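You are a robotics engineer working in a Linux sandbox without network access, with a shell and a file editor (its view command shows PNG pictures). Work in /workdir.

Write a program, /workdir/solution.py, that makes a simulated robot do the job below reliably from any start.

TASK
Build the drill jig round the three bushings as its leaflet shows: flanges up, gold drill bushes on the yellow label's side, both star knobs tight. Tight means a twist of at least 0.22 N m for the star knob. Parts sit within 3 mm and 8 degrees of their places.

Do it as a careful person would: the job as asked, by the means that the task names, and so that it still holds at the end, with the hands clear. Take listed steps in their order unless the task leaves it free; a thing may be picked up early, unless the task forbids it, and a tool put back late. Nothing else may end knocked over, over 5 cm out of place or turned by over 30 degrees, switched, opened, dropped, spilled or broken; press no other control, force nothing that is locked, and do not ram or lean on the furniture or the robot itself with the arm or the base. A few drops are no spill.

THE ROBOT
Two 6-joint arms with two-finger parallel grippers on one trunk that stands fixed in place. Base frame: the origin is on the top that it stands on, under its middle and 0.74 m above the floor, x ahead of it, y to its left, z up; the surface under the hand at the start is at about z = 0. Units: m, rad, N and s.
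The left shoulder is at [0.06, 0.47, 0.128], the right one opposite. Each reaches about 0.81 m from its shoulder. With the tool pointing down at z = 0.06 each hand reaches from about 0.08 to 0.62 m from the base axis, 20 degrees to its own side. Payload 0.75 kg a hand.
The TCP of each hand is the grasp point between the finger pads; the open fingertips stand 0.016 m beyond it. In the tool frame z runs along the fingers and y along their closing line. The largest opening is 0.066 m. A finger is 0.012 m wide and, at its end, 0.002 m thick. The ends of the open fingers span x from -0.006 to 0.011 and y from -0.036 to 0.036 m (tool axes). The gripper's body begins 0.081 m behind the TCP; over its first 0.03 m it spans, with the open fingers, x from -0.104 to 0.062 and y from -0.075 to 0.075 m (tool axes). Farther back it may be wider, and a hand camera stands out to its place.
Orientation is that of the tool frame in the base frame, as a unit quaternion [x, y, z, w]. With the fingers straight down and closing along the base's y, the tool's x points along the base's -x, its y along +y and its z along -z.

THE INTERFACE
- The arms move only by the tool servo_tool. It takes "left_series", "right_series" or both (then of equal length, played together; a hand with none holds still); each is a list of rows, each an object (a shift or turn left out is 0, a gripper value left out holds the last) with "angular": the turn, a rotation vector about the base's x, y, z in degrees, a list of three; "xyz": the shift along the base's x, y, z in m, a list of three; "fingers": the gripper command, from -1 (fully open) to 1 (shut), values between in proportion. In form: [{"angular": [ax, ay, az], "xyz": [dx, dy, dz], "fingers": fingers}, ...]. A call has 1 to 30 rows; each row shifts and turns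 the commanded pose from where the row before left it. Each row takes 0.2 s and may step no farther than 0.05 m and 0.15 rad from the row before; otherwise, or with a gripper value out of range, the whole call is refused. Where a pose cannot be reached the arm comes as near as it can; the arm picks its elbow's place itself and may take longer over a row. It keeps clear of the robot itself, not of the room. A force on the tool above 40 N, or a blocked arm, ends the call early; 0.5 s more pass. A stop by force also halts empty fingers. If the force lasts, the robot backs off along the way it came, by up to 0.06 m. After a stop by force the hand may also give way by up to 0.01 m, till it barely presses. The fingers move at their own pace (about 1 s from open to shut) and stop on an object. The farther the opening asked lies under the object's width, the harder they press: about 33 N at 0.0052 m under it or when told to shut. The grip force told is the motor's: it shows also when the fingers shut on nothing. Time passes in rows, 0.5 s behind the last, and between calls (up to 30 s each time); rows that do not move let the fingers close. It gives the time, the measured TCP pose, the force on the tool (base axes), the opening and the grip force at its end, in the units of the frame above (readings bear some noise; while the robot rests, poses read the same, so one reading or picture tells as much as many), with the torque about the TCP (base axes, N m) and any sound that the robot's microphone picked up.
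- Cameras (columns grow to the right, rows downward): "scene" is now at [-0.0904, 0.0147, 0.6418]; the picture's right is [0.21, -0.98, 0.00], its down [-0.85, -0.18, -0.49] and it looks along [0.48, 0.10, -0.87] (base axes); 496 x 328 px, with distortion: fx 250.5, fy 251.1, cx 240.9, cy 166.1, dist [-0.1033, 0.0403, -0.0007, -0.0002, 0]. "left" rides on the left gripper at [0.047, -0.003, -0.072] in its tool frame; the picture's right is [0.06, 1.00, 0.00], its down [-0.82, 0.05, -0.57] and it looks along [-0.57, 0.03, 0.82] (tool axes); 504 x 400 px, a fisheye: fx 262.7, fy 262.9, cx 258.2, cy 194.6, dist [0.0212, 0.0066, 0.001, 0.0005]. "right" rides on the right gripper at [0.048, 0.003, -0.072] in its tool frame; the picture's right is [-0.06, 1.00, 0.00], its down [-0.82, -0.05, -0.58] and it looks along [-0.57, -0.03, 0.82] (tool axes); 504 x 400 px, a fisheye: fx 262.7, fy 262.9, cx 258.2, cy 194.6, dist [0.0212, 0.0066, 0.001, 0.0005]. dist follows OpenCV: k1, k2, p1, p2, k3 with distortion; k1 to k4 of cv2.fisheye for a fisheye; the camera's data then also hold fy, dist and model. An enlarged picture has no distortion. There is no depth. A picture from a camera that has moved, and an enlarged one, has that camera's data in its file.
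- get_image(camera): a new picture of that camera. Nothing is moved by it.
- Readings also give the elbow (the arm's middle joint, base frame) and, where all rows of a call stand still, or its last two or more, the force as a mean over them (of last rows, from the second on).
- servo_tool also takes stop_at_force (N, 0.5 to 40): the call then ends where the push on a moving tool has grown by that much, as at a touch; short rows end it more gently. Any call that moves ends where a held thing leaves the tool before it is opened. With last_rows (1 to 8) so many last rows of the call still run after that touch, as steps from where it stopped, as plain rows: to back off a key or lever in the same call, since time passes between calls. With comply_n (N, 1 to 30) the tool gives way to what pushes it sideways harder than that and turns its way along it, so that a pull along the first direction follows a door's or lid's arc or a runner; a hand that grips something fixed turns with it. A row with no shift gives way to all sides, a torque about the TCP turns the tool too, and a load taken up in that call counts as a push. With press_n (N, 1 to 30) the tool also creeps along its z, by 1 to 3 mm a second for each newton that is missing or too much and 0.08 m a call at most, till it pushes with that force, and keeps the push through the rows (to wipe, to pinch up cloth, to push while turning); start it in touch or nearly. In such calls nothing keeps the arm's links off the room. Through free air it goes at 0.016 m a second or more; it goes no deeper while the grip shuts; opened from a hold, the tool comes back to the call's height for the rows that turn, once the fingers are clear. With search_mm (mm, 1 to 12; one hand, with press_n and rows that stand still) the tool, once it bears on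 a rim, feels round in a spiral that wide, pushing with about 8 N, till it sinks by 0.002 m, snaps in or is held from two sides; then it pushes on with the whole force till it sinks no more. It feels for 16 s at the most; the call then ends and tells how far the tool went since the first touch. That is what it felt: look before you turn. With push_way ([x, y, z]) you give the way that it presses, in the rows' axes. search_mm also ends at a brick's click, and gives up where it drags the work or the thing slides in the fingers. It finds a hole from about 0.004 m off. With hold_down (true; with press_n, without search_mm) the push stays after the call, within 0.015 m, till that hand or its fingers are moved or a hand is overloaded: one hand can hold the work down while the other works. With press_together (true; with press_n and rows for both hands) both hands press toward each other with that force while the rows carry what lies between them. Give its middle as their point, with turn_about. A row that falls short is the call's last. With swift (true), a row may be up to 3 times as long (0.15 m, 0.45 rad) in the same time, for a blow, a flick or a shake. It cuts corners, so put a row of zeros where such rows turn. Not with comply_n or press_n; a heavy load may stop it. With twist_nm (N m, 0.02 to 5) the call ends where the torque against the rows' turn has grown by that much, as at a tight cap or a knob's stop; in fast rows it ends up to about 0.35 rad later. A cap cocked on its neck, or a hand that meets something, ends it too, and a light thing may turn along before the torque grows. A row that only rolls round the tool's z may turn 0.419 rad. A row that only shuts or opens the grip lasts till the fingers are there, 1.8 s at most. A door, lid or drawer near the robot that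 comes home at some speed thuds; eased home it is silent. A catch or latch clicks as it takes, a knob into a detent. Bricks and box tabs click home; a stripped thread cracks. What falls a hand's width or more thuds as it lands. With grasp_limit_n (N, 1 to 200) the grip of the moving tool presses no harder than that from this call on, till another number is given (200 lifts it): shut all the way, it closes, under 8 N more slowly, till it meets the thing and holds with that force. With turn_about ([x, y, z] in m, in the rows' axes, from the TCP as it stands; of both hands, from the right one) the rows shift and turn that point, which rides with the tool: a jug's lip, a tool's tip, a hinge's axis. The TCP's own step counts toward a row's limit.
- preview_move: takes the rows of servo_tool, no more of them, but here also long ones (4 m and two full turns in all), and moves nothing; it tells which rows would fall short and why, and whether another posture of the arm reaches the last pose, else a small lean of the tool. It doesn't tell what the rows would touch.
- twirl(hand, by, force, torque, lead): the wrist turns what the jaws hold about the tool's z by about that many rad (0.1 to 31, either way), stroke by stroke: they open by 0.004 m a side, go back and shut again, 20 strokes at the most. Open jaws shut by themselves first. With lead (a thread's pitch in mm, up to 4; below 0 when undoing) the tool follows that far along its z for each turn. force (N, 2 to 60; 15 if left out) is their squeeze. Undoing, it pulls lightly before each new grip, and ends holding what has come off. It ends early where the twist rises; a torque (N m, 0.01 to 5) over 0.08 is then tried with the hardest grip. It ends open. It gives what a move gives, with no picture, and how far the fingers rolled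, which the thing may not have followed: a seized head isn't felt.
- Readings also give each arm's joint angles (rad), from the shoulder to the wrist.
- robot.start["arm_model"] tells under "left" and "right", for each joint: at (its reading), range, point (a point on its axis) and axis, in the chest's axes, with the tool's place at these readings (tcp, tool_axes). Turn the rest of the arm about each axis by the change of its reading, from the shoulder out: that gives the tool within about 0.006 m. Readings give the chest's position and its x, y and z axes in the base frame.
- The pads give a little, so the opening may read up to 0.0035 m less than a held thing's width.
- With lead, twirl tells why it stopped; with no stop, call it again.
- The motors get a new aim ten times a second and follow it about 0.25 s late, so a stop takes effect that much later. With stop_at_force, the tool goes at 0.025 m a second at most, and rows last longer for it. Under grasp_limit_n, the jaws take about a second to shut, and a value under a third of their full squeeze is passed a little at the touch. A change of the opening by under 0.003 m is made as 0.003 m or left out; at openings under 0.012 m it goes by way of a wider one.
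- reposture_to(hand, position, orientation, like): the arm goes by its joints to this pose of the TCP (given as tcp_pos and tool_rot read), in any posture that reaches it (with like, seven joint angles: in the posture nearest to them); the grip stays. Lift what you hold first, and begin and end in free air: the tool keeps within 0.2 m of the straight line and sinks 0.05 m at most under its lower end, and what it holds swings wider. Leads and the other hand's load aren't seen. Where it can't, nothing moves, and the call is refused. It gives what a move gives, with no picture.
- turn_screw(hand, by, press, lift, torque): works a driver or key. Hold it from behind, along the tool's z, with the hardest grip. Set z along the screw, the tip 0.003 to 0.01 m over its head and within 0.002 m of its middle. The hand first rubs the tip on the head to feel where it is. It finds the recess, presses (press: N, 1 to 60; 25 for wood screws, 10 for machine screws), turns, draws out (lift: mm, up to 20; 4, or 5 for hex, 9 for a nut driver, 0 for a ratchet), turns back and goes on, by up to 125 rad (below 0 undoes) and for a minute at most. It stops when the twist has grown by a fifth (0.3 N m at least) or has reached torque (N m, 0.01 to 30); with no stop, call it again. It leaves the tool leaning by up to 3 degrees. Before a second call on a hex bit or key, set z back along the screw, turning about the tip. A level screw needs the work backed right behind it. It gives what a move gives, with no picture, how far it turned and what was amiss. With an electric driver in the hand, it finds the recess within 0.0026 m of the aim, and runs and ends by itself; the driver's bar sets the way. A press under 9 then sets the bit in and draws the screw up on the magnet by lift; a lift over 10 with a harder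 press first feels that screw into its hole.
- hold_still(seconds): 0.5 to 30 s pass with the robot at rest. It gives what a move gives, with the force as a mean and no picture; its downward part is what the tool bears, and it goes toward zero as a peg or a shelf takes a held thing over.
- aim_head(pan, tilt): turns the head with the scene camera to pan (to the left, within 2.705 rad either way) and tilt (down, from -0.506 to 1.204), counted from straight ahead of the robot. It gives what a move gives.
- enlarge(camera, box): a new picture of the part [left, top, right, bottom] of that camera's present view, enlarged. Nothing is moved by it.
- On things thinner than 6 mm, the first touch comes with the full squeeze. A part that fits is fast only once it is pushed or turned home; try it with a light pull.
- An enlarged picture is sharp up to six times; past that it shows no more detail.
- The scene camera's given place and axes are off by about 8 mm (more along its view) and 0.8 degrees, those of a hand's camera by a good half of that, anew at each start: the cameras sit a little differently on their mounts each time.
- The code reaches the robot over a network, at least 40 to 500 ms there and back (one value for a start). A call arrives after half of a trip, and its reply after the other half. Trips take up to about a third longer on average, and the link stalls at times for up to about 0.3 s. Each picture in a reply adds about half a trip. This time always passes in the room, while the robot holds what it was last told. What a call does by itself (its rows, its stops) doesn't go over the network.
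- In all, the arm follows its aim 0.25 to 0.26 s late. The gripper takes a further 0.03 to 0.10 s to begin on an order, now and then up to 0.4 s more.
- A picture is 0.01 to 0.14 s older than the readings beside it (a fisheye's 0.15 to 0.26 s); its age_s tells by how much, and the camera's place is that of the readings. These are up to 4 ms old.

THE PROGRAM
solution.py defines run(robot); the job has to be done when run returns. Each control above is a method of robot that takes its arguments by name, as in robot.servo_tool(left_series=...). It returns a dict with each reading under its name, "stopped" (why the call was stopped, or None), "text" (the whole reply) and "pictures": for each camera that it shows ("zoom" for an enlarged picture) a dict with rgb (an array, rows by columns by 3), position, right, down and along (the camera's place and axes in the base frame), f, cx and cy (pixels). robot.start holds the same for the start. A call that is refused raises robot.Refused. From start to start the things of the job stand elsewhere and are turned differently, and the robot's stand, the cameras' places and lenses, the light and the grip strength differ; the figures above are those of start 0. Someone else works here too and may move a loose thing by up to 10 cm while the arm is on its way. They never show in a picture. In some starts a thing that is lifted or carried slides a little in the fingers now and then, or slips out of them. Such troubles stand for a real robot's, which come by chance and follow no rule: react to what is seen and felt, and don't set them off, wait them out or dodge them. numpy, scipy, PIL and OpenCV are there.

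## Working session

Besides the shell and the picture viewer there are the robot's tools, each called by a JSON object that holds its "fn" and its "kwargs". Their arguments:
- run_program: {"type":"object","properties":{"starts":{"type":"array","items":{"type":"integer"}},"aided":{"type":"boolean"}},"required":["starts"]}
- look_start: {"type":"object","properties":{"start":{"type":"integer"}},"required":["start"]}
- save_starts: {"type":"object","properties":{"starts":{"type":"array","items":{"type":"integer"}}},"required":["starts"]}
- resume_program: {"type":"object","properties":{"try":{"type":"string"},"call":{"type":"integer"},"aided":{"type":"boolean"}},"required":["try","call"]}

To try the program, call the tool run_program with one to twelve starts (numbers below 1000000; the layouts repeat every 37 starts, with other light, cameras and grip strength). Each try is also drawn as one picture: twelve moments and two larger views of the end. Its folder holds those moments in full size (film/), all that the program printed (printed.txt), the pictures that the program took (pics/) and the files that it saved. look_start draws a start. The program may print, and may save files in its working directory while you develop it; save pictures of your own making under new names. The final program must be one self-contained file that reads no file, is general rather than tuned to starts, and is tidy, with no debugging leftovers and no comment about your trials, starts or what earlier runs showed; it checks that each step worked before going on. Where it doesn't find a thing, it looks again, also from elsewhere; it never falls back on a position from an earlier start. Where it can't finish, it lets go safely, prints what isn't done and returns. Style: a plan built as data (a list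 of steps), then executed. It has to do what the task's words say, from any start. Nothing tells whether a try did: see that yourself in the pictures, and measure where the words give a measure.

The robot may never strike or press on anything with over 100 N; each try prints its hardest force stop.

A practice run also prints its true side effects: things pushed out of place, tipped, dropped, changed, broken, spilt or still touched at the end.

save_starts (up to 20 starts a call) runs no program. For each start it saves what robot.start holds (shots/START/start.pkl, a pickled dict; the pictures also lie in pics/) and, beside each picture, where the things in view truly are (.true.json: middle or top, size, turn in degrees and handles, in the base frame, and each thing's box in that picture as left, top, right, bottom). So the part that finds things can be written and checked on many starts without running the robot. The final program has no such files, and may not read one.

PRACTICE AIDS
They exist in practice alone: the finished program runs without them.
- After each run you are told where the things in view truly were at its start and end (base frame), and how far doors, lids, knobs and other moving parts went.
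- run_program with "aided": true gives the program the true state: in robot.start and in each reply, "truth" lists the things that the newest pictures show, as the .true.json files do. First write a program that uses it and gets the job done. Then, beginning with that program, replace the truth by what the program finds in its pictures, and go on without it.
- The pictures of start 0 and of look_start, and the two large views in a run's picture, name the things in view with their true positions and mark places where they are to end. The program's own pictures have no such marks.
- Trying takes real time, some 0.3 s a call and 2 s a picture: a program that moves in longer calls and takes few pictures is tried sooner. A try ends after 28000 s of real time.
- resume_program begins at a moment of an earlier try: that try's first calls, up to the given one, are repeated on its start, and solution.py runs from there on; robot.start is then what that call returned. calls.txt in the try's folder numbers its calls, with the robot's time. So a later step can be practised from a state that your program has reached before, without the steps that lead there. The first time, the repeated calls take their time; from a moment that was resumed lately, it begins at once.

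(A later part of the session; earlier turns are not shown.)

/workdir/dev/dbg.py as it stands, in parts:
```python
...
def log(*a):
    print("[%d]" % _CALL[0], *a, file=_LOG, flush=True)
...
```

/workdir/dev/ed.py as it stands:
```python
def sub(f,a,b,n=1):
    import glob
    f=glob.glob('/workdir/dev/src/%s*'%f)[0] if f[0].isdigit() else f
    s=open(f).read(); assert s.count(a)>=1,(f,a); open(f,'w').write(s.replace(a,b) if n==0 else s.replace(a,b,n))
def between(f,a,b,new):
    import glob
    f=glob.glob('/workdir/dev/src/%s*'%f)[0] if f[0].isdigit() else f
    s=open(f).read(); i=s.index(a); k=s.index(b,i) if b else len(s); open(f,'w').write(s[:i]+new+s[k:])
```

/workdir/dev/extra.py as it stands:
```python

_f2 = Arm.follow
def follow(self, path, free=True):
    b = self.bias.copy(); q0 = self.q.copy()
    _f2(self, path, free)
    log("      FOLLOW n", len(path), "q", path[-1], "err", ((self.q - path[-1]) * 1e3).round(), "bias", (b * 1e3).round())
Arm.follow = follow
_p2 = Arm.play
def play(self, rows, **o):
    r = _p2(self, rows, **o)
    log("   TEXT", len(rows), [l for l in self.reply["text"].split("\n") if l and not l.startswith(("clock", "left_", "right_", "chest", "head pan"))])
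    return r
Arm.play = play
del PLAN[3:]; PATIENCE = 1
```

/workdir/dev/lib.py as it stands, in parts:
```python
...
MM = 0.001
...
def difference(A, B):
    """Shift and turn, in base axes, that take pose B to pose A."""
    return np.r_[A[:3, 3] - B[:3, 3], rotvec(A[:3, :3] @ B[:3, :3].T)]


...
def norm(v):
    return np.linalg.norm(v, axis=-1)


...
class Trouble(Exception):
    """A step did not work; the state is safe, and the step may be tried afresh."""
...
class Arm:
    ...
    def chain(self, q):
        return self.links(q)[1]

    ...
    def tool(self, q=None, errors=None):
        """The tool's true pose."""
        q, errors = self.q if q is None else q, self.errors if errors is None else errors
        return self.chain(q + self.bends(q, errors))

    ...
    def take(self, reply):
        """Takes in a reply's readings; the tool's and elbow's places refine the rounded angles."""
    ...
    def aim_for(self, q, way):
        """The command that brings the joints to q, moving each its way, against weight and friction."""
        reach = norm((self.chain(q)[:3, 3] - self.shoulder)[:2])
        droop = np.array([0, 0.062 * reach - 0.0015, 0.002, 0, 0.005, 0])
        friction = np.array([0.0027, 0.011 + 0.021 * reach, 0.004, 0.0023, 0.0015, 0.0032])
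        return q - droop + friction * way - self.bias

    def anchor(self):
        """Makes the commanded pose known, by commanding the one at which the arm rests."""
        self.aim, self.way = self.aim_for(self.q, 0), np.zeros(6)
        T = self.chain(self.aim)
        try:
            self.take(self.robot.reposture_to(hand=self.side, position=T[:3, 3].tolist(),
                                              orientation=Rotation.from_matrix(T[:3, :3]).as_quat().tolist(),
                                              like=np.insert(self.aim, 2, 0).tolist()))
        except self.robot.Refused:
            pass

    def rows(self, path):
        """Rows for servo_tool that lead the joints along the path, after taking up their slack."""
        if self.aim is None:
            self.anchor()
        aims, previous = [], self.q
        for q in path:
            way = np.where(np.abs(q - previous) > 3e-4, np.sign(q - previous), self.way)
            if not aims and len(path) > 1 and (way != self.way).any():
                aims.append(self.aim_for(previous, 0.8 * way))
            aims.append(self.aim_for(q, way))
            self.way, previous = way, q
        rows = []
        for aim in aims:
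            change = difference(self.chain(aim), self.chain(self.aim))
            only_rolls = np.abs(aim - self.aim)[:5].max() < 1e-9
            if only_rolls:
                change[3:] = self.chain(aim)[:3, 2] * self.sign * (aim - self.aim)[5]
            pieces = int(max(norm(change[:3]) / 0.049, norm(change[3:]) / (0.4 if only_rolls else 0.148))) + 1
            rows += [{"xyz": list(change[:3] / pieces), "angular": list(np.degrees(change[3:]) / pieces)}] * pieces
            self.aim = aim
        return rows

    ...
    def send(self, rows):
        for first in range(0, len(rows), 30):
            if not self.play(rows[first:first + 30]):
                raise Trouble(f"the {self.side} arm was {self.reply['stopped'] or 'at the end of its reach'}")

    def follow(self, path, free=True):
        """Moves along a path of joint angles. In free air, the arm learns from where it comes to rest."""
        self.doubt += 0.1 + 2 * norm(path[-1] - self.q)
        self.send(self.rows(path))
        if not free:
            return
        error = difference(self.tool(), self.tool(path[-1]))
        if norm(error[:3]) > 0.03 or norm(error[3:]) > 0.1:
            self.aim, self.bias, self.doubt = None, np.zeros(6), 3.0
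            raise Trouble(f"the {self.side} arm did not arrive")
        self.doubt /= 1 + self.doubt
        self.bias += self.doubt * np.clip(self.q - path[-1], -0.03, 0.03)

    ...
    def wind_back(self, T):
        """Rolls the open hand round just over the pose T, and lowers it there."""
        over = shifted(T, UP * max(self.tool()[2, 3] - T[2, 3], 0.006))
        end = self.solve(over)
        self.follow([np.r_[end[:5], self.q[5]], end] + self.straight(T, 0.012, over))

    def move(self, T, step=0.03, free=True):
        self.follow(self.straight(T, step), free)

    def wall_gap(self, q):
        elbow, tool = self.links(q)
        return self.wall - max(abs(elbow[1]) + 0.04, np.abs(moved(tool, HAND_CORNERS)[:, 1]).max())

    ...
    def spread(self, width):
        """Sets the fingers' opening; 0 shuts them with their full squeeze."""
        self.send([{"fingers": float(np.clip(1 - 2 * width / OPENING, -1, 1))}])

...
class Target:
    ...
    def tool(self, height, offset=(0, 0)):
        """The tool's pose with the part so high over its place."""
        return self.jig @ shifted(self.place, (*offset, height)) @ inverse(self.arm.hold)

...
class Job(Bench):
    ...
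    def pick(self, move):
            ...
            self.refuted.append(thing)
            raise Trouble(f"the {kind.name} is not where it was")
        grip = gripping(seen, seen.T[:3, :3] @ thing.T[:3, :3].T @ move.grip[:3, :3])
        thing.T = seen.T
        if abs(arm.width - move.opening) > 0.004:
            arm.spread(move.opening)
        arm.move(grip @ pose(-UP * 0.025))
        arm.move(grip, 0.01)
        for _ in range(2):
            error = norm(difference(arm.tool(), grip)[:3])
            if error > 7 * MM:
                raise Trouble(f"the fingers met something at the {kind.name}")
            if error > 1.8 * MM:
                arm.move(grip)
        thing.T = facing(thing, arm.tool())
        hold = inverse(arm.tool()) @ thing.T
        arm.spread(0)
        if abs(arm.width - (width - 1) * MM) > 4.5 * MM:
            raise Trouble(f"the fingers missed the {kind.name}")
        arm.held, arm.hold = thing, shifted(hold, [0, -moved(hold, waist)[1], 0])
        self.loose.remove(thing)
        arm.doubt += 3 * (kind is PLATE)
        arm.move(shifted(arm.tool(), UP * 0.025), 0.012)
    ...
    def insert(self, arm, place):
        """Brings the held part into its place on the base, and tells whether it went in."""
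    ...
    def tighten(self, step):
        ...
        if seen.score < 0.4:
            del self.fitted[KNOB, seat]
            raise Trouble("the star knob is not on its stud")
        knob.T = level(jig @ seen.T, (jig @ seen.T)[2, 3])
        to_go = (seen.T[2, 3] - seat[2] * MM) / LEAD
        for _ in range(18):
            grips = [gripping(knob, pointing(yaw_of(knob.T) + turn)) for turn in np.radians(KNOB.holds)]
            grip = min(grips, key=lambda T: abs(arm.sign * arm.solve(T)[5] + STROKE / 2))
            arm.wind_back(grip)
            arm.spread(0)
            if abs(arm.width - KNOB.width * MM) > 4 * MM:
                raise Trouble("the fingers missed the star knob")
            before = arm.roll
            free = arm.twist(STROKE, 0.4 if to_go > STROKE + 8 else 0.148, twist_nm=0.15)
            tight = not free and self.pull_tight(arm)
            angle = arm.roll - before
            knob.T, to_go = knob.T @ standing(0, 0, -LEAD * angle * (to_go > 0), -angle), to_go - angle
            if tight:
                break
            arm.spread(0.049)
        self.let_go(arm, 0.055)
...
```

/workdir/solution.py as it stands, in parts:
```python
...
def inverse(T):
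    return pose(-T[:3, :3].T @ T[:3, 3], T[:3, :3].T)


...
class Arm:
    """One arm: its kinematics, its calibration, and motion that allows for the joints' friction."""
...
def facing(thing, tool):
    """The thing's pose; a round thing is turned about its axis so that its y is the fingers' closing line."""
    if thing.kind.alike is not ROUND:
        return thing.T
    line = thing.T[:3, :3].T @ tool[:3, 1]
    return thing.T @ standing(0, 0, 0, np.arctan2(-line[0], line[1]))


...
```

```bash
cd /workdir/dev; cat p1.py; echo ------; cat p2.py; echo -----; cat dbg.py; echo ----; cat build.py lg.sh seg.sh
```

```text
from s2 import *
import os
class R: pass
def state(s):
    r=R(); r.start=pickle.load(open('/workdir/shots/%d/start.pkl'%s,'rb')); j=Job(r); f='/workdir/dev/cache_%d.pkl'%s
    kinds=[BASE,RACK,LEAFLET,PLATE,*SMALL]
    if not os.path.exists(f):
        p,C,K=large(s); j.base=Thing(BASE,level(K[0].T)); j.fixtures=[Thing(k.kind,level(k.T)) for k in K[2:]]
        j.look_at=lambda *a:None; j.find_loose(p)
        pickle.dump([(kinds.index(t.kind),t.T,t.score) for t in j.things()],open(f,'wb'))
    th=[Thing(kinds[k],T,sc) for k,T,sc in pickle.load(open(f,'rb'))]; j.base=th[0]; j.fixtures=th[1:3]; j.loose=th[3:]
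    j.arms[0].wall=.83; j.arms[1].wall=.36+.04-[t for t in j.fixtures if t.kind is RACK][0].T[1,3]
    return j
def dry(j,verbose=False):
    t0=time.time(); out=[]
    def pick(m):
        j.loose.remove(m.thing); m.arm.held=m.thing; m.arm.q=m.arm.solve(m.grip); j.m=m
        rel=m.end@inverse(inverse(m.grip)@facing(m.thing,m.grip))
        out.append('%s%s%.1f'%(m.arm.side[0],m.thing.kind.name[:2].upper(),m.cost)+('(%.0f %.2f>%.2f)'%(np.degrees(lean_of(m.thing.T)),-np.arcsin(m.grip[2,0]),-np.arcsin(rel[2,0])) if m.cost>2.2 else ''))
    def check(arm,kind,seat): j.fitted[kind,seat]=seat_pose(seat); return True
    def set_down(arm,T): arm.held.T=T; j.loose.append(arm.held); out[-1]+='v'
    j.pick,j.insert,j.set_down,j.check_seat,j.let_go=pick,lambda *a:True,set_down,check,lambda *a:0
    j.tighten=lambda st:j.tight.add((KNOB,j.open_seats(st)[0]))
    try:
        while j.next_step() and len(out)<45: getattr(j,j.next_step().skill)(j.next_step())
    except Trouble as e: out.append(str(e))
    return '%.0fs '%(time.time()-t0)+' '.join(out)
if __name__=='__main__':
  for s in map(int,sys.argv[1:]):
    j=state(s); print(s,len(j.loose),[(t.kind.name[:5],round(t.score,2)) for t in j.loose if t.score<.55],dry(j),flush=True)
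------
from p1 import *
def trial(s,kind,pitch,rng):
    j=state(s); out=[]
    for st in PLAN:
        if st.kind is kind: break
        if st.skill=='fit':
            for seat in st.seats: j.fitted[st.kind,seat]=seat_pose(seat)
            j.loose=[t for t in j.loose if t.kind is not st.kind]
    mine=[t for t in j.loose if t.kind is kind]
    if not mine: return None
    th=mine[rng.integers(len(mine))]; j.loose=[t for t in j.loose if t.kind is not kind]
    for seat in st.seats[1:]: j.fitted[kind,seat]=seat_pose(seat)
    tree=cKDTree(Room(j.things(),j.arms).points[:,:2])
    for _ in range(200):
        a=rng.uniform(0,6.28); spot=th.middle+rng.uniform(.04,.1)*np.array([np.cos(a),np.sin(a),0])
        if tree.query(spot[:2])[0]>kind.shape.high[0]+.012: break
    t=Thing(kind,resting(kind,spot,0,np.radians(pitch),rng.uniform(0,6.28)),.7); j.loose.append(t)
    j.next_step=lambda:st if j.open_seats(st) else None
    return (spot[:2]*1e3).round(),dry(j)
if __name__=='__main__':
    kind=globals()[sys.argv[1]]; pitch=int(sys.argv[2]); rng=np.random.default_rng(int(sys.argv[4]) if len(sys.argv)>4 else 0); bad=0; n=int(sys.argv[3]); mv=[]
    for k in range(n):
        s=[1,4,5,6,8,11,12,13,14,17][k%10]; r=trial(s,kind,pitch,rng)
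        if r is None: continue
        if 'reached' in r[1] or r[1].count('v')>3: bad+=1; print('  ',k,s,*r,flush=True)
        else: mv.append(r[1].count('v'))
    print(kind.name,pitch,'bad',bad,'of',n,'set-downs',np.bincount(mv))
-----


# ======== development only
import pickle, time, traceback, os
np.set_printoptions(precision=2, suppress=True, linewidth=200)
_LOG = open("log.txt", "w"); _J = []; _N = [0]; _CALL = [0]; _T = [0.0]
def log(*a):
    print("[%d]" % _CALL[0], *a, file=_LOG, flush=True)
def _draw(pic, items, name):
    im = np.ascontiguousarray(pic.rgb[..., ::-1]).copy()
    for shape, T in items:
        for u in pic.outline(shape, T, 6)[1]:
            cv2.circle(im, tuple(np.round(u * 8).astype(int)), 6, (0, 255, 0), -1, cv2.LINE_AA, 3)
    cv2.putText(im, name, (4, 16), 0, .5, (255, 0, 255), 1)
    cv2.imwrite("o%04d.jpg" % _CALL[0], im, [1, 88])
_locate = locate
def locate(picture, shape, guesses, reach, doubt):
    fit = _locate(picture, shape, guesses, reach, doubt)
    who = traceback.extract_stack(limit=2)[0].name
    d = difference(fit.T, guesses[len(guesses) // 2])
    log("   see", who, "sup %.2f n %d" % (fit.support, fit.count), "d", d[:3] * 1e3, np.degrees(d[3:]))
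    _draw(picture, [(shape, fit.T)], "%d %s %.2f" % (_CALL[0], who, fit.support))
    return fit
def _wrap(cls, name, before=None, after=None, result=None):
    f = getattr(cls, name)
    def g(self, *a, **k):
        if before: before(self, *a, **k)
        r = f(self, *a, **k)
        if after: after(self, *a, **k)
        if result: result(self, r, *a, **k)
        return r
    setattr(cls, name, g)
def _moved(self, T, step=0, free=True):
    d = difference(self.tool() @ (self.hold if self.held else pose()), T @ (self.hold if self.held else pose()))
    log("      move z %.1f" % (T[2, 3] * 1e3), "err", d[:3] * 1e3, np.degrees(d[3:]), "F", np.array(self.reply[self.side + "_force"]).round())
_wrap(Arm, "move", after=_moved)
_wrap(Arm, "wind_back", after=_moved)
_wrap(Arm, "spread", after=lambda s, w: log("      spread %.1f -> %.1f" % (w * 1e3, s.width * 1e3), s.reply[s.side + "_finger_force"]))
def _where(a):
    j = _J[-1]; T = inverse(j.base.T) @ a.tool() @ (a.hold if a.held else pose())
    return "at %s tilt %s yaw %.1f F %s" % (T[:3, 3] * 1e3, np.degrees(T[:2, 2]), np.degrees(yaw_of(T)), np.array(a.reply[a.side + "_force"]).round())
_wrap(Arm, "press", before=lambda s, f, **k: log("      PRESS from", _where(s)), after=lambda s, f, **k: log("      PRESS", f, k, _where(s)))
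_wrap(Arm, "twist", after=lambda s, a, *r, **k: log("      twist %.2f roll %.2f Tz %.2f w %.1f" % (a, s.roll, s.torque(), s.width * 1e3), _where(s)))
def _mv(m):
    return "%s %s at %s pitch %.0f lean %.2f yaw %.0f -> %s cost %.2f open %.0f" % (m.arm.side, m.thing.kind.name, (m.thing.middle * 1e3).round(), np.degrees(lean_of(m.thing.T)), -np.arcsin(np.clip(m.grip[2, 0], -1, 1)), np.degrees(yaw_of(m.grip)), (m.end[:3, 3] * 1e3).round(), m.cost, m.opening * 1e3)
_wrap(Job, "pick", before=lambda s, m: log("PICK t=%.0f" % _T[0], _mv(m)))
_wrap(Job, "insert", result=lambda s, r, a, p: log(" INSERT", r, (p[:3, 3] * 1e3).round(), _where(a)))
_wrap(Job, "set_down", before=lambda s, a, T: log(" SETDOWN"))
_wrap(Job, "tighten", before=lambda s, st: log("TIGHTEN"))
_wrap(Job, "let_go", before=lambda s, a, *r: log("  release", _where(a)))
_wrap(Job, "sight_held", after=lambda s, a: log("   hold", moved(a.hold, a.held.waist[1]) * 1e3, "axis", np.degrees(a.hold[:2, 2]), _where(a) if a.held.kind is PLATE else ""))
_wrap(Job, "sight_seat", result=lambda s, r, a, k, seat: log("  SEAT", k.name, "%.2f" % r[1].score, difference(r[1].T, seat_pose(seat))[:3] * 1e3, "%.1f" % np.degrees(difference(r[1].T, seat_pose(seat))[5])))
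def _loose(s, p):
    _draw(p, [(t.kind.shape, t.T) for t in s.things()], "survey")
    log("LOOSE", len(s.loose), "of", sum(s.wanted().values()), "; ".join("%s %s %.0f %.2f" % (t.kind.name[:5], (t.middle * 1e3).round(), np.degrees(lean_of(t.T)), t.score) for t in s.loose))
_wrap(Job, "find_loose", after=_loose)
_wrap(Job, "guesses_in", result=lambda s, r, p, kinds, k, c, reach: log("  guesses", c, "; ".join("%s %s %.0f %.2f" % (t.kind.name[:5], (t.middle * 1e3).round(), np.degrees(lean_of(t.T)), t.score) for t in r if t.score > 0.3) if reach is not np.inf else len(r)))
_wrap(Job, "examine", result=lambda s, r, a, t: log("   examined", t.kind.name, (r.middle * 1e3).round(), "%.0f %.2f -> %.2f" % (np.degrees(lean_of(t.T)), t.score, r.score)))
_LOOKS = {}
def _looked(a, *r):
    _LOOKS[_CALL[0]] = (a.side, a.q, a.width, a.hold if a.held else None); pickle.dump(_LOOKS, open("looks.pkl", "wb"))
_wrap(Arm, "look", after=_looked)
_follow = Arm.follow
def follow(self, path, free=True):
    try: _follow(self, path, free)
    except Trouble:
        log("      q", self.q, "wanted", path[-1], "err", difference(self.tool(), self.tool(path[-1])) * 1e3); raise
Arm.follow = follow
_wrap(Job, "get_ready", after=lambda s: log("READY base", s.base.T[:2, 3] * 1e3, np.degrees(yaw_of(s.base.T)), [a.wall for a in s.arms], [a.errors * 1e3 for a in s.arms]))
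_wrap(Job, "__init__", after=lambda s, r: _J.append(s))
_wrap(Trouble, "__init__", before=lambda s, *a: log("TROUBLE", *a))
_KINDS = [BASE, RACK, LEAFLET, PLATE, *SMALL]
def _state(job):
    th = lambda t: t and (_KINDS.index(t.kind), t.T, t.score)
    return dict(base=th(job.base), fixtures=[th(t) for t in job.fixtures], loose=[th(t) for t in job.loose], fitted=[(_KINDS.index(k), s, T) for (k, s), T in job.fitted.items()], corr=job.scene_correction,
                tight=[s for _, s in job.tight], refuted=[th(t) for t in job.refuted],
                arms=[dict(errors=a.errors, mount=a.mount, bias=a.bias, way=a.way, aim=a.aim, shoulder=a.shoulder, upper=a.upper, doubt=a.doubt, wall=a.wall) for a in job.arms])
def _restore(job, st):
    th = lambda t: Thing(_KINDS[t[0]], t[1], t[2])
    job.base = th(st["base"]); job.fixtures = [th(t) for t in st["fixtures"]]; job.loose = [th(t) for t in st["loose"]]
    job.fitted = {(_KINDS[f[0]], f[1]): f[2] if len(f) > 2 else seat_pose(f[1]) for f in st["fitted"]}; job.scene_correction = st["corr"]
    job.tight = {(KNOB, s) for s in st.get("tight", [])}; job.refuted = [th(t) for t in st.get("refuted", [])]
    for a, d in zip(job.arms, st["arms"]): a.__dict__.update(d)
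def _save(s, step):
    log("STATE"); pickle.dump(_state(s), open("st%04d.pkl" % _CALL[0], "wb"))
_wrap(Job, "fit", before=_save); _wrap(Job, "tighten", before=_save)
class _Robot:
    def __init__(self, r): self._r = r
    def __getattr__(self, name):
        f = getattr(self._r, name)
        if name in ("start", "Refused"): return f
        def g(**k):
            _CALL[0] += 1
            try: r = f(**k)
            except self._r.Refused as e:
                log("REFUSED", name, e); raise
            _T[0] = r.get("clock", _T[0])
            extra = [l for l in r["text"].split("\n") if l and not l.startswith(("clock", "left_", "right_", "chest", "head pan", "stopped", "stops so far", "hardest press")) and "joints allow" not in l]
            if r.get("stopped") or (extra and name not in ("get_image", "enlarge")): log("     ", name, "STOP:", r.get("stopped"), extra)
            return r
        return g
_run = run
def run(robot):
    r = _Robot(robot); t0 = time.time()
    if RESUME:
        class R2(_Robot):
            start = dict(robot.start)
        st0 = pickle.loads(bytes.fromhex(RESUME[1])); R2.start.update(st0); r = R2(robot)
        def ready(job):
            _restore(job, pickle.loads(bytes.fromhex(RESUME[0]))); _CALL[0] = RESUME[2]; job.calibrated = True
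        Job.get_ready = ready
    try:
        _run(r)
    except BaseException as e:
        log(traceback.format_exc()[-1500:]); print("EXC", repr(e))
    j = _J[-1]
    log("END fitted", len(j.fitted), "real %.0f s" % (time.time() - t0)); print("fitted", len(j.fitted), "tight", len(j.tight), "real %.0f s" % (time.time() - t0))
----
#!/usr/bin/env python3
# builds solution.py with the debug hooks; optional: run folder and call number to resume from
import sys,glob,pickle,os
open('/workdir/solution.py','w').write('def run(robot): print("BUILD FAILED")\n')
os.system('bash /workdir/dev/mk.sh')
s=open('/workdir/dev/lib.py').read()+open('/workdir/dev/dbg.py').read()
res=None
if len(sys.argv)>2:
    d=glob.glob('/workdir/runs/'+sys.argv[1]+'*')[0]; n=int(sys.argv[2])
    import json,numpy as np
    st0=pickle.load(open('/workdir/shots/1/start.pkl','rb'))
    pics={}
    for h in('left','right'):
        p=json.load(open(sorted(glob.glob('/workdir/runs/*_'+d.split('_')[-1]+'/pics/000_%s.json'%h))[-1])); p['rgb']=np.zeros((400,504,3),np.uint8)[:1,:1].repeat(400,0).repeat(504,1); pics[h]=p
    res=(open(d+'/st%04d.pkl'%n,'rb').read().hex(),pickle.dumps({'pictures':pics,'arm_model':st0['arm_model']}).hex(),n)
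s+='\nRESUME = %r\n'%(res,)
if os.path.exists('/workdir/dev/extra.py'): s+=open('/workdir/dev/extra.py').read()
open('/workdir/solution.py','w').write(s); compile(s,'s','exec')
#!/bin/bash
grep -E "${P:-PICK|TROUBLE|STOP|SEAT|INSERT|SETDOWN|examined|END|Error}" /workdir/runs/$1*/log.txt | grep -v "it sank and bears" | sed -E 's/; the commanded pose is now the measured one//; s/ +/ /g; s/ drill bush//' | cut -c1-${W:-130} | head -${N:-60}
#!/bin/bash
# seg.sh run from to [pattern-to-drop]
awk -v a=$2 -v b=$3 -F'[][]' '$2>=a && $2<=b' /workdir/runs/$1*/log.txt | grep -vE "${4:-STATE|guesses|LOOSE|see survey}" | sed -E 's/; the commanded pose is now the measured one//; s/ +/ /g; s/ drill bush//' | cut -c1-${W:-170} | head -${N:-45}
```

```bash
cd /workdir/dev; cat > e.py <<'EOF'
from ed import *
between('40', '    def anchor(self):', '    def rows(self, path):', '''    def affirm(self):
        """Commands the aim outright, which keeps the robot's commanded pose in step with it."""
        T = self.chain(self.aim)
        with contextlib.suppress(self.robot.Refused):
            self.take(self.robot.reposture_to(hand=self.side, position=T[:3, 3].tolist(),
                                              orientation=Rotation.from_matrix(T[:3, :3]).as_quat().tolist(),
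                                              like=np.insert(self.aim, 2, 0).tolist()))

    def anchor(self):
        """Makes the commanded pose known, by commanding the one at which the arm rests."""
        self.aim, self.way = self.aim_for(self.q, 0), np.zeros(6)
        self.affirm()

''')
sub('40', '''        self.doubt += 0.1 + 2 * norm(path[-1] - self.q)
        self.send(self.rows(path))
        if not free:
            return
''', '''        length = norm((path[-1] - self.q)[:5])
        self.doubt += 0.1 + 2 * length
        self.send(self.rows(path))
        if not free:
            return
        if length > 0.5:
            self.affirm()
''')
sub('40', '''    def wall_gap(self, q):''', '''    def settle(self, T):
        """Makes up what is left of a move to T, and tells whether the tool is there."""
        for _ in range(2):
            if 1.8 * MM < norm(difference(self.tool(), T)[:3]) < 9 * MM:
                self.move(T)
        return norm(difference(self.tool(), T)[:3]) < 6 * MM

    def wall_gap(self, q):''')
sub('60', '''        for _ in range(2):
            error = norm(difference(arm.tool(), grip)[:3])
            if error > 7 * MM:
                raise Trouble(f"the fingers met something at the {kind.name}")
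            if error > 1.8 * MM:
                arm.move(grip)
''', '''        if not arm.settle(grip):
            raise Trouble(f"the fingers met something at the {kind.name}")
''')
sub('60', '''            arm.wind_back(grip)
            arm.spread(0)
''', '''            arm.wind_back(grip)
            if not arm.settle(grip):
                raise Trouble("the fingers met something at the star knob")
            arm.spread(0)
''')
EOF
python3 e.py; cat ed.py; grep -n "STATE" /workdir/runs/035_start11/log.txt | tr '\n' ' '; grep -h "move z" /workdir/runs/035_start{3,8,12}/log.txt | head -3; ./seg.sh 035_start8 600 640 | head -30
```

```text
def sub(f,a,b,n=1):
    import glob
    f=glob.glob('/workdir/dev/src/%s*'%f)[0] if f[0].isdigit() else f
    s=open(f).read(); assert s.count(a)>=1,(f,a); open(f,'w').write(s.replace(a,b) if n==0 else s.replace(a,b,n))
def between(f,a,b,new):
    import glob
    f=glob.glob('/workdir/dev/src/%s*'%f)[0] if f[0].isdigit() else f
    s=open(f).read(); i=s.index(a); k=s.index(b,i) if b else len(s); open(f,'w').write(s[:i]+new+s[k:])
18:[38] STATE 46:[62] STATE 74:[87] STATE 102:[111] STATE 129:[135] STATE 156:[158] STATE 183:[182] STATE 208:[209] STATE 236:[234] STATE 263:[264] STATE 283:[283] STATE 311:[309] STATE 350:[347] STATE 393:[381] STATE 420:[406] STATE 439:[422] STATE 467:[447] STATE 494:[471] STATE 514:[488] STATE 541:[514] STATE 594:[567] STATE 637:[609] STATE 678:[670] STATE 719:[738] STATE 754:[799] STATE 796:[864] STATE 833:[926] STATE 870:[988] STATE 907:[1050] STATE 944:[1112] STATE 981:[1174] STATE 1018:[1236] STATE 1055:[1298] STATE [46]       move z 105.1 err [-1.58 -1.33 -0.68] [-0.26  0.26 -0.09] F [-0. -0.  3.]
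[49]       move z 72.5 err [-1.35  0.03 -0.81] [-0.22  0.29  0.09] F [-1. -1.  3.]
[50]       move z 47.5 err [1.14 0.04 0.7 ] [-0.24  0.26  0.07] F [-2.  1.  3.]
[600] move z 114.5 err [1.1 0.33 0.56] [ 0.19 -0.02 -0.01] F [1. 2. 3.]
[601] move z 109.5 err [ 0.04 -0.54 -1.39] [-0.16 0.01 0. ] F [1. 2. 2.]
[602] move z 105.5 err [0.35 0. 1.8 ] [-0.07 -0.02 -0. ] F [-1. -3. 1.]
[603] move z 94.5 err [0.09 0.92 6.59] [ 0.13 -0.11 -0.01] F [ 1. 1. 13.]
[603] PRESS from at [ -1.04 -17.65 71.36] tilt [0.03 0.13] yaw 60.0 F [ 1. 1. 13.]
[604] servo_tool STOP: stopped in row 4 (right hand): it sank and bears again, or is held from two sides ['the right tool went since the first touch: [-0.0001, -0.0003, -
[604] PRESS 10 {'search_mm': 5} at [ -0.91 -17.66 62.26] tilt [0.34 0.02] yaw 59.9 F [-0. 0. 3.]
[604] INSERT True [ 0. -18. 61.] at [ -0.91 -17.66 62.26] tilt [0.34 0.02] yaw 59.9 F [-0. 0. 3.]
[604] release at [ -0.91 -17.66 62.26] tilt [0.34 0.02] yaw 59.9 F [-0. 0. 3.]
[605] spread 25.4 -> 25.4 0.0
[607] move z 111.9 err [-0.57 0.61 3.4 ] [ 0.61 0.01 -0.04] F [ 1. 0. -3.]
[609] see sight_seat sup 0.70 n 606 d [ 0.08 -1.12 -0.58] [-0.34 0.11 0.22]
[610] see sight_seat sup 0.67 n 234 d [0.07 0.79 1.98] [-0.06 -0.15 0.1 ]
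[610] SEAT gold 0.67 [-0.78 0.07 1.99] 0.1
[610] PICK t=1116 right gold at [415. -60. 11.] pitch 0 lean -0.25 yaw 105 -> [260. 92. 61.] cost 0.95 open 31
[611] spread 50.0 -> 49.6 0.0
[613] move z 86.4 err [ 0.81 1.12 -0.69] [-0.16 -0.04 -0.04] F [1. 0. 2.]
[614] see examine sup 0.74 n 271 d [ 0.79 1.7 -0.24] [-0.36 0.05 -0.01]
[614] examined gold [416. -58. 12.] 0 0.70 -> 0.74
[615] spread 31.0 -> 30.4 0.0
[616] move z 54.3 err [-1.05 0.56 0.22] [-0.11 0.09 0.26] F [1. 0. 2.]
[617] move z 30.0 err [-0.6 -0.72 -0.67] [-0.18 0.29 0.11] F [-1. -1. 2.]
[618] spread 0.0 -> 13.4 32.2
[619] move z 53.5 err [ 0.2 0.19 -1.15] [ 0.15 -0.2 -0.04] F [-0. 0. -3.]
[621] see sight_jig sup 0.76 n 569 d [ 0.43 -0.43 -0.29] [-0.3 -0.19 0.26]
[622] see best sup 0.56 n 325 d [ 0.34 0.03 -0.2 ] [-0.48 -0.4 0.16]
[622] hold [ 4.27 0.26 11.69] axis [14.57 -0.63] 
[623] move z 119.1 err [-1.12 -0.09 4.02] [ 0.1 -0.4 0.12] F [ 4. 11. 2.]
[624] see sight_jig sup 0.68 n 634 d [1.06 0.06 0.38] [-0.02 -0.23 -0.01]
[625] move z 112.0 err [-0.42 0.51 -3.82] [-0.05 -0. -0.18] F [-2. -5. -0.]
```

```bash
cd /workdir/dev; cat > e.py <<'EOF'
from ed import *
sub('40', '''            if 1.8 * MM < norm(difference(self.tool(), T)[:3]) < 9 * MM:
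                self.move(T)
        return norm(difference(self.tool(), T)[:3]) < 6 * MM''', '''            if 1.8 * MM < norm(difference(self.tool(), T)[:3]) < 7 * MM:
                self.move(T)
        return norm(difference(self.tool(), T)[:3]) < 7 * MM''')
sub('dbg.py', '''_follow = Arm.follow
''', '''_affirm = Arm.affirm
def affirm(self):
    q = self.q.copy(); t = _T[0]; _affirm(self)
    log("      affirm", "BIG" if np.abs(self.q - q).max() > 0.004 else "", ((self.q - q) * 1e3).round(), "bias", (self.bias * 1e3).round(), "%.1f s" % (_T[0] - t))
Arm.affirm = affirm
_follow = Arm.follow
''')
sub('p1.py', "m.arm.held=m.thing;", "m.arm.held=m.thing; m.arm.hold=inverse(m.grip)@facing(m.thing,m.grip);")
sub('p1.py', "check,lambda *a:0", "check,lambda arm,*a:setattr(arm,'held',None)")
sub('p1.py', "out[-1]+='v'", "out[-1]+='v'; arm.held=None")
EOF
python3 e.py; echo 'del PLAN[7:]; PATIENCE = 3' > extra.py; python3 build.py 035_start11 264; tail -c 100 ../solution.py
```

```text
7bf7e4f765fd8adac47bf84e3bcd35a858847bfefff2e48e8a71e65657575752e', 264)
del PLAN[7:]; PATIENCE = 3
```

{"fn": "resume_program", "kwargs": {"try": "035_start11", "call": 264}}

```text
start 11: the program ran to its end; ended at 1219 s after 372 calls; force stops 0; side effects: none; picture: runs/038_start11/film.png
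truly, at the start (base frame, m): jig base middle [0.366, -0.055, 0.045], turned 74.0 degrees; locating spigot middle [0.101, -0.326, 0.022], turned -3.0 degrees; undrilled bushing middle [0.371, 0.191, 0.013], turned -157.0 degrees; gold drill bush middle [0.212, -0.22, 0.011], turned 65.0 degrees; black drill bush middle [0.137, -0.034, 0.011], turned 33.0 degrees; locating spigot middle [0.556, -0.331, 0.022], turned -132.0 degrees; undrilled bushing middle [0.166, 0.283, 0.013], turned 34.0 degrees; gold drill bush middle [0.187, -0.186, 0.011], turned -30.0 degrees; black drill bush middle [0.243, 0.027, 0.011], turned 37.0 degrees; locating spigot middle [0.061, -0.252, 0.022], turned 178.0 degrees; undrilled bushing middle [0.269, 0.294, 0.013], turned 113.0 degrees; gold drill bush middle [0.194, -0.112, 0.019], turned 16.0 degrees; black drill bush middle [0.219, -0.432, 0.011], turned 9.0 degrees; bush plate middle [0.204, -0.01, 0.006], turned -94.0 degrees; spacer pillar middle [0.283, 0.202, 0.018], turned 167.0 degrees; slotted washer middle [0.155, 0.35, 0.005], turned -16.0 degrees
truly, at the end (base frame, m): jig base middle [0.366, -0.055, 0.045], turned 74.0 degrees; gold drill bush middle [0.212, -0.22, 0.011], turned 65.0 degrees; black drill bush middle [0.137, -0.034, 0.011], turned 33.0 degrees; undrilled bushing middle [0.384, 0.004, 0.047], turned 33.0 degrees; gold drill bush middle [0.187, -0.186, 0.011], turned -30.0 degrees; black drill bush middle [0.243, 0.027, 0.011], turned 37.0 degrees; gold drill bush middle [0.483, -0.382, 0.011], turned 167.0 degrees; black drill bush middle [0.219, -0.432, 0.011], turned 9.0 degrees; bush plate middle [0.366, -0.055, 0.066], turned -106.0 degrees; slotted washer middle [0.334, -0.165, 0.077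], turned 75.0 degrees; spacer pillar middle [0.334, -0.165, 0.042], turned -132.0 degrees; slotted washer middle [0.398, 0.056, 0.077], turned 72.0 degrees; star knob middle [0.334, -0.165, 0.094], turned 75.0 degrees; star knob middle [0.398, 0.055, 0.094], turned 17.0 degrees; bush block middle [0.295, -0.3, 0.011], turned -90.0 degrees; vee block middle [0.63, 0.42, 0.023], turned -80.0 degrees
fitted 13 tight 2 real 685 s
```

```bash
cd /workdir/dev; grep -E "affirm" /workdir/runs/038_start11/log.txt | cut -c1-120 | head -50; P="TROUBLE|SEAT|TIGHT" ./lg.sh 038_start11
```

```text
[267]       affirm  [-1. -0.  1.  0. -0.  3.] bias [ -3.  -1.   8.   4. -10.  -2.] 0.9 s
[269]       affirm BIG [  5.   1.   1. -17.   0.  29.] bias [ 9. -8.  3. -5. -4.  6.] 0.9 s
[279]       affirm BIG [-1. -0.  1.  0. -2. -4.] bias [ 1. -5.  5. -9. -4.  7.] 0.8 s
[282]       affirm  [-0.  1.  0.  1. -1.  0.] bias [ -1. -13.   2.   8.  -9.  -9.] 0.8 s
[291]       affirm  [-0. -0. -1. -0.  0. -0.] bias [ -2. -11.   2.   7.  -7.  -4.] 0.9 s
[293]       affirm  [ 1.  2. -2. -1. -0. -0.] bias [ 0. -7.  3. -1. -5.  2.] 0.9 s
[302]       affirm  [-0. -0.  1. -0. -0. -0.] bias [ 2. -0. -0. -1. -1.  0.] 1.0 s
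[319]       affirm  [ 1.  1. -1.  0.  1. -0.] bias [ 0. -2.  2. -2. -1. -2.] 0.9 s
[329]       affirm  [-0. -1.  1. -1. -1.  0.] bias [-0.  4.  0.  2. -3.  1.] 0.9 s
[341]       affirm  [ 0. -1.  1. -0. -1.  0.] bias [ 1.  1.  4.  7. -8.  2.] 1.0 s
[376]       affirm  [-1. -0.  1. -0.  0.  1.] bias [ 2. -5.  9. -1. -6. -0.] 0.9 s
[378]       affirm BIG [ 1.  2. -5. -0.  0.  0.] bias [ 1. -8.  6.  0. -7.  1.] 0.9 s
[387]       affirm BIG [ 0.  3. -6.  1.  2. -4.] bias [-0. -3.  5.  1. -5. -2.] 0.9 s
[404]       affirm  [-1. -1.  1.  1.  0.  0.] bias [-1. -4.  7. -2. -6. -1.] 0.9 s
[412]       affirm  [ 0.  1. -1.  0. -1.  1.] bias [-2.  3.  1.  0. -5. -0.] 0.9 s
[422]       affirm  [-3. -1.  1.  0.  3. -1.] bias [-1. -3.  3. -3. -2. -3.] 0.9 s
[424]       affirm  [ 0.  4. -2.  0.  0.  0.] bias [ 2. -5.  2. -3. -5.  1.] 1.0 s
[432]       affirm  [-1. -1.  2.  0. -0. -1.] bias [ 0. -1.  1. -1. -2. -2.] 0.9 s
[473]       affirm BIG [-1.  0. -0.  0. -6. -1.] bias [-1. -7.  8.  0. -9. -1.] 0.9 s
[481]       affirm  [ 2. -1. -0. -1. -0.  3.] bias [ 1. -4.  3. -5. -3.  1.] 0.8 s
[491]       affirm  [-0. -0.  1. -0.  0. -0.] bias [-1. -8.  5. -2. -2. -3.] 0.9 s
[493]       affirm  [ 0.  0. -1.  0.  0.  0.] bias [-2. -8.  3. -3. -6. -3.] 0.9 s
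[501]       affirm  [ 0. -0.  3.  0. -3.  0.] bias [ 0. -3.  4. -2. -4. -1.] 0.9 s
[521]       affirm  [-0. -0.  0. -0. -0. -0.] bias [ -2.  -8.  16.   1. -14.  -2.] 0.9 s
[523]       affirm  [ 0.  1. -1.  2.  1. -4.] bias [ 1. -8.  3. -2. -6. -1.] 1.0 s
[565]       affirm  [-0.  0. -0.  0.  1. -2.] bias [ 0. -2. -0. -3.  0. -2.] 1.0 s
[579]       affirm  [-2. -0.  3. -0. -1. -1.] bias [ 0. -4.  6. -2. -7. -1.] 1.0 s
[581]       affirm BIG [ 0.  1. -1.  1.  0. -7.] bias [ 2. -6.  3. -3. -6.  4.] 0.9 s
[622]       affirm  [ 0. -0.  0.  0. -1.  3.] bias [-3. -5.  2.  4. -4.  2.] 0.9 s
[636]       affirm  [-1. -3.  4. -2. -1. -1.] bias [-1.  1.  2.  2. -4. -0.] 1.0 s
[316] SEAT pillar 0.86 [-0.26 0.76 0.22] -0.0
[373] SEAT plate 0.95 [ 0.06 0.05 -0.19] -0.0
[401] SEAT washer 0.74 [-0.16 -0.05 -0.13] -0.2
[446] SEAT washer 0.80 [ 0.07 -0.04 -0.06] -0.1
[470] SEAT star knob 0.75 [-0.38 0.29 6.37] 0.8
[517] SEAT star knob 0.71 [-0.41 0.4 7.14] 1.0
[517] TIGHTEN
[525] SEAT star knob 0.79 [-0.56 0.54 6.53] 0.9
[576] SEAT star knob 0.81 [-0.72 0.59 -0.1 ] 31.3
[576] TIGHTEN
[583] SEAT star knob 0.73 [-0.24 0.07 7.12] 0.8
[632] SEAT star knob 0.70 [-0.32 -0.12 0.27] 33.5
```

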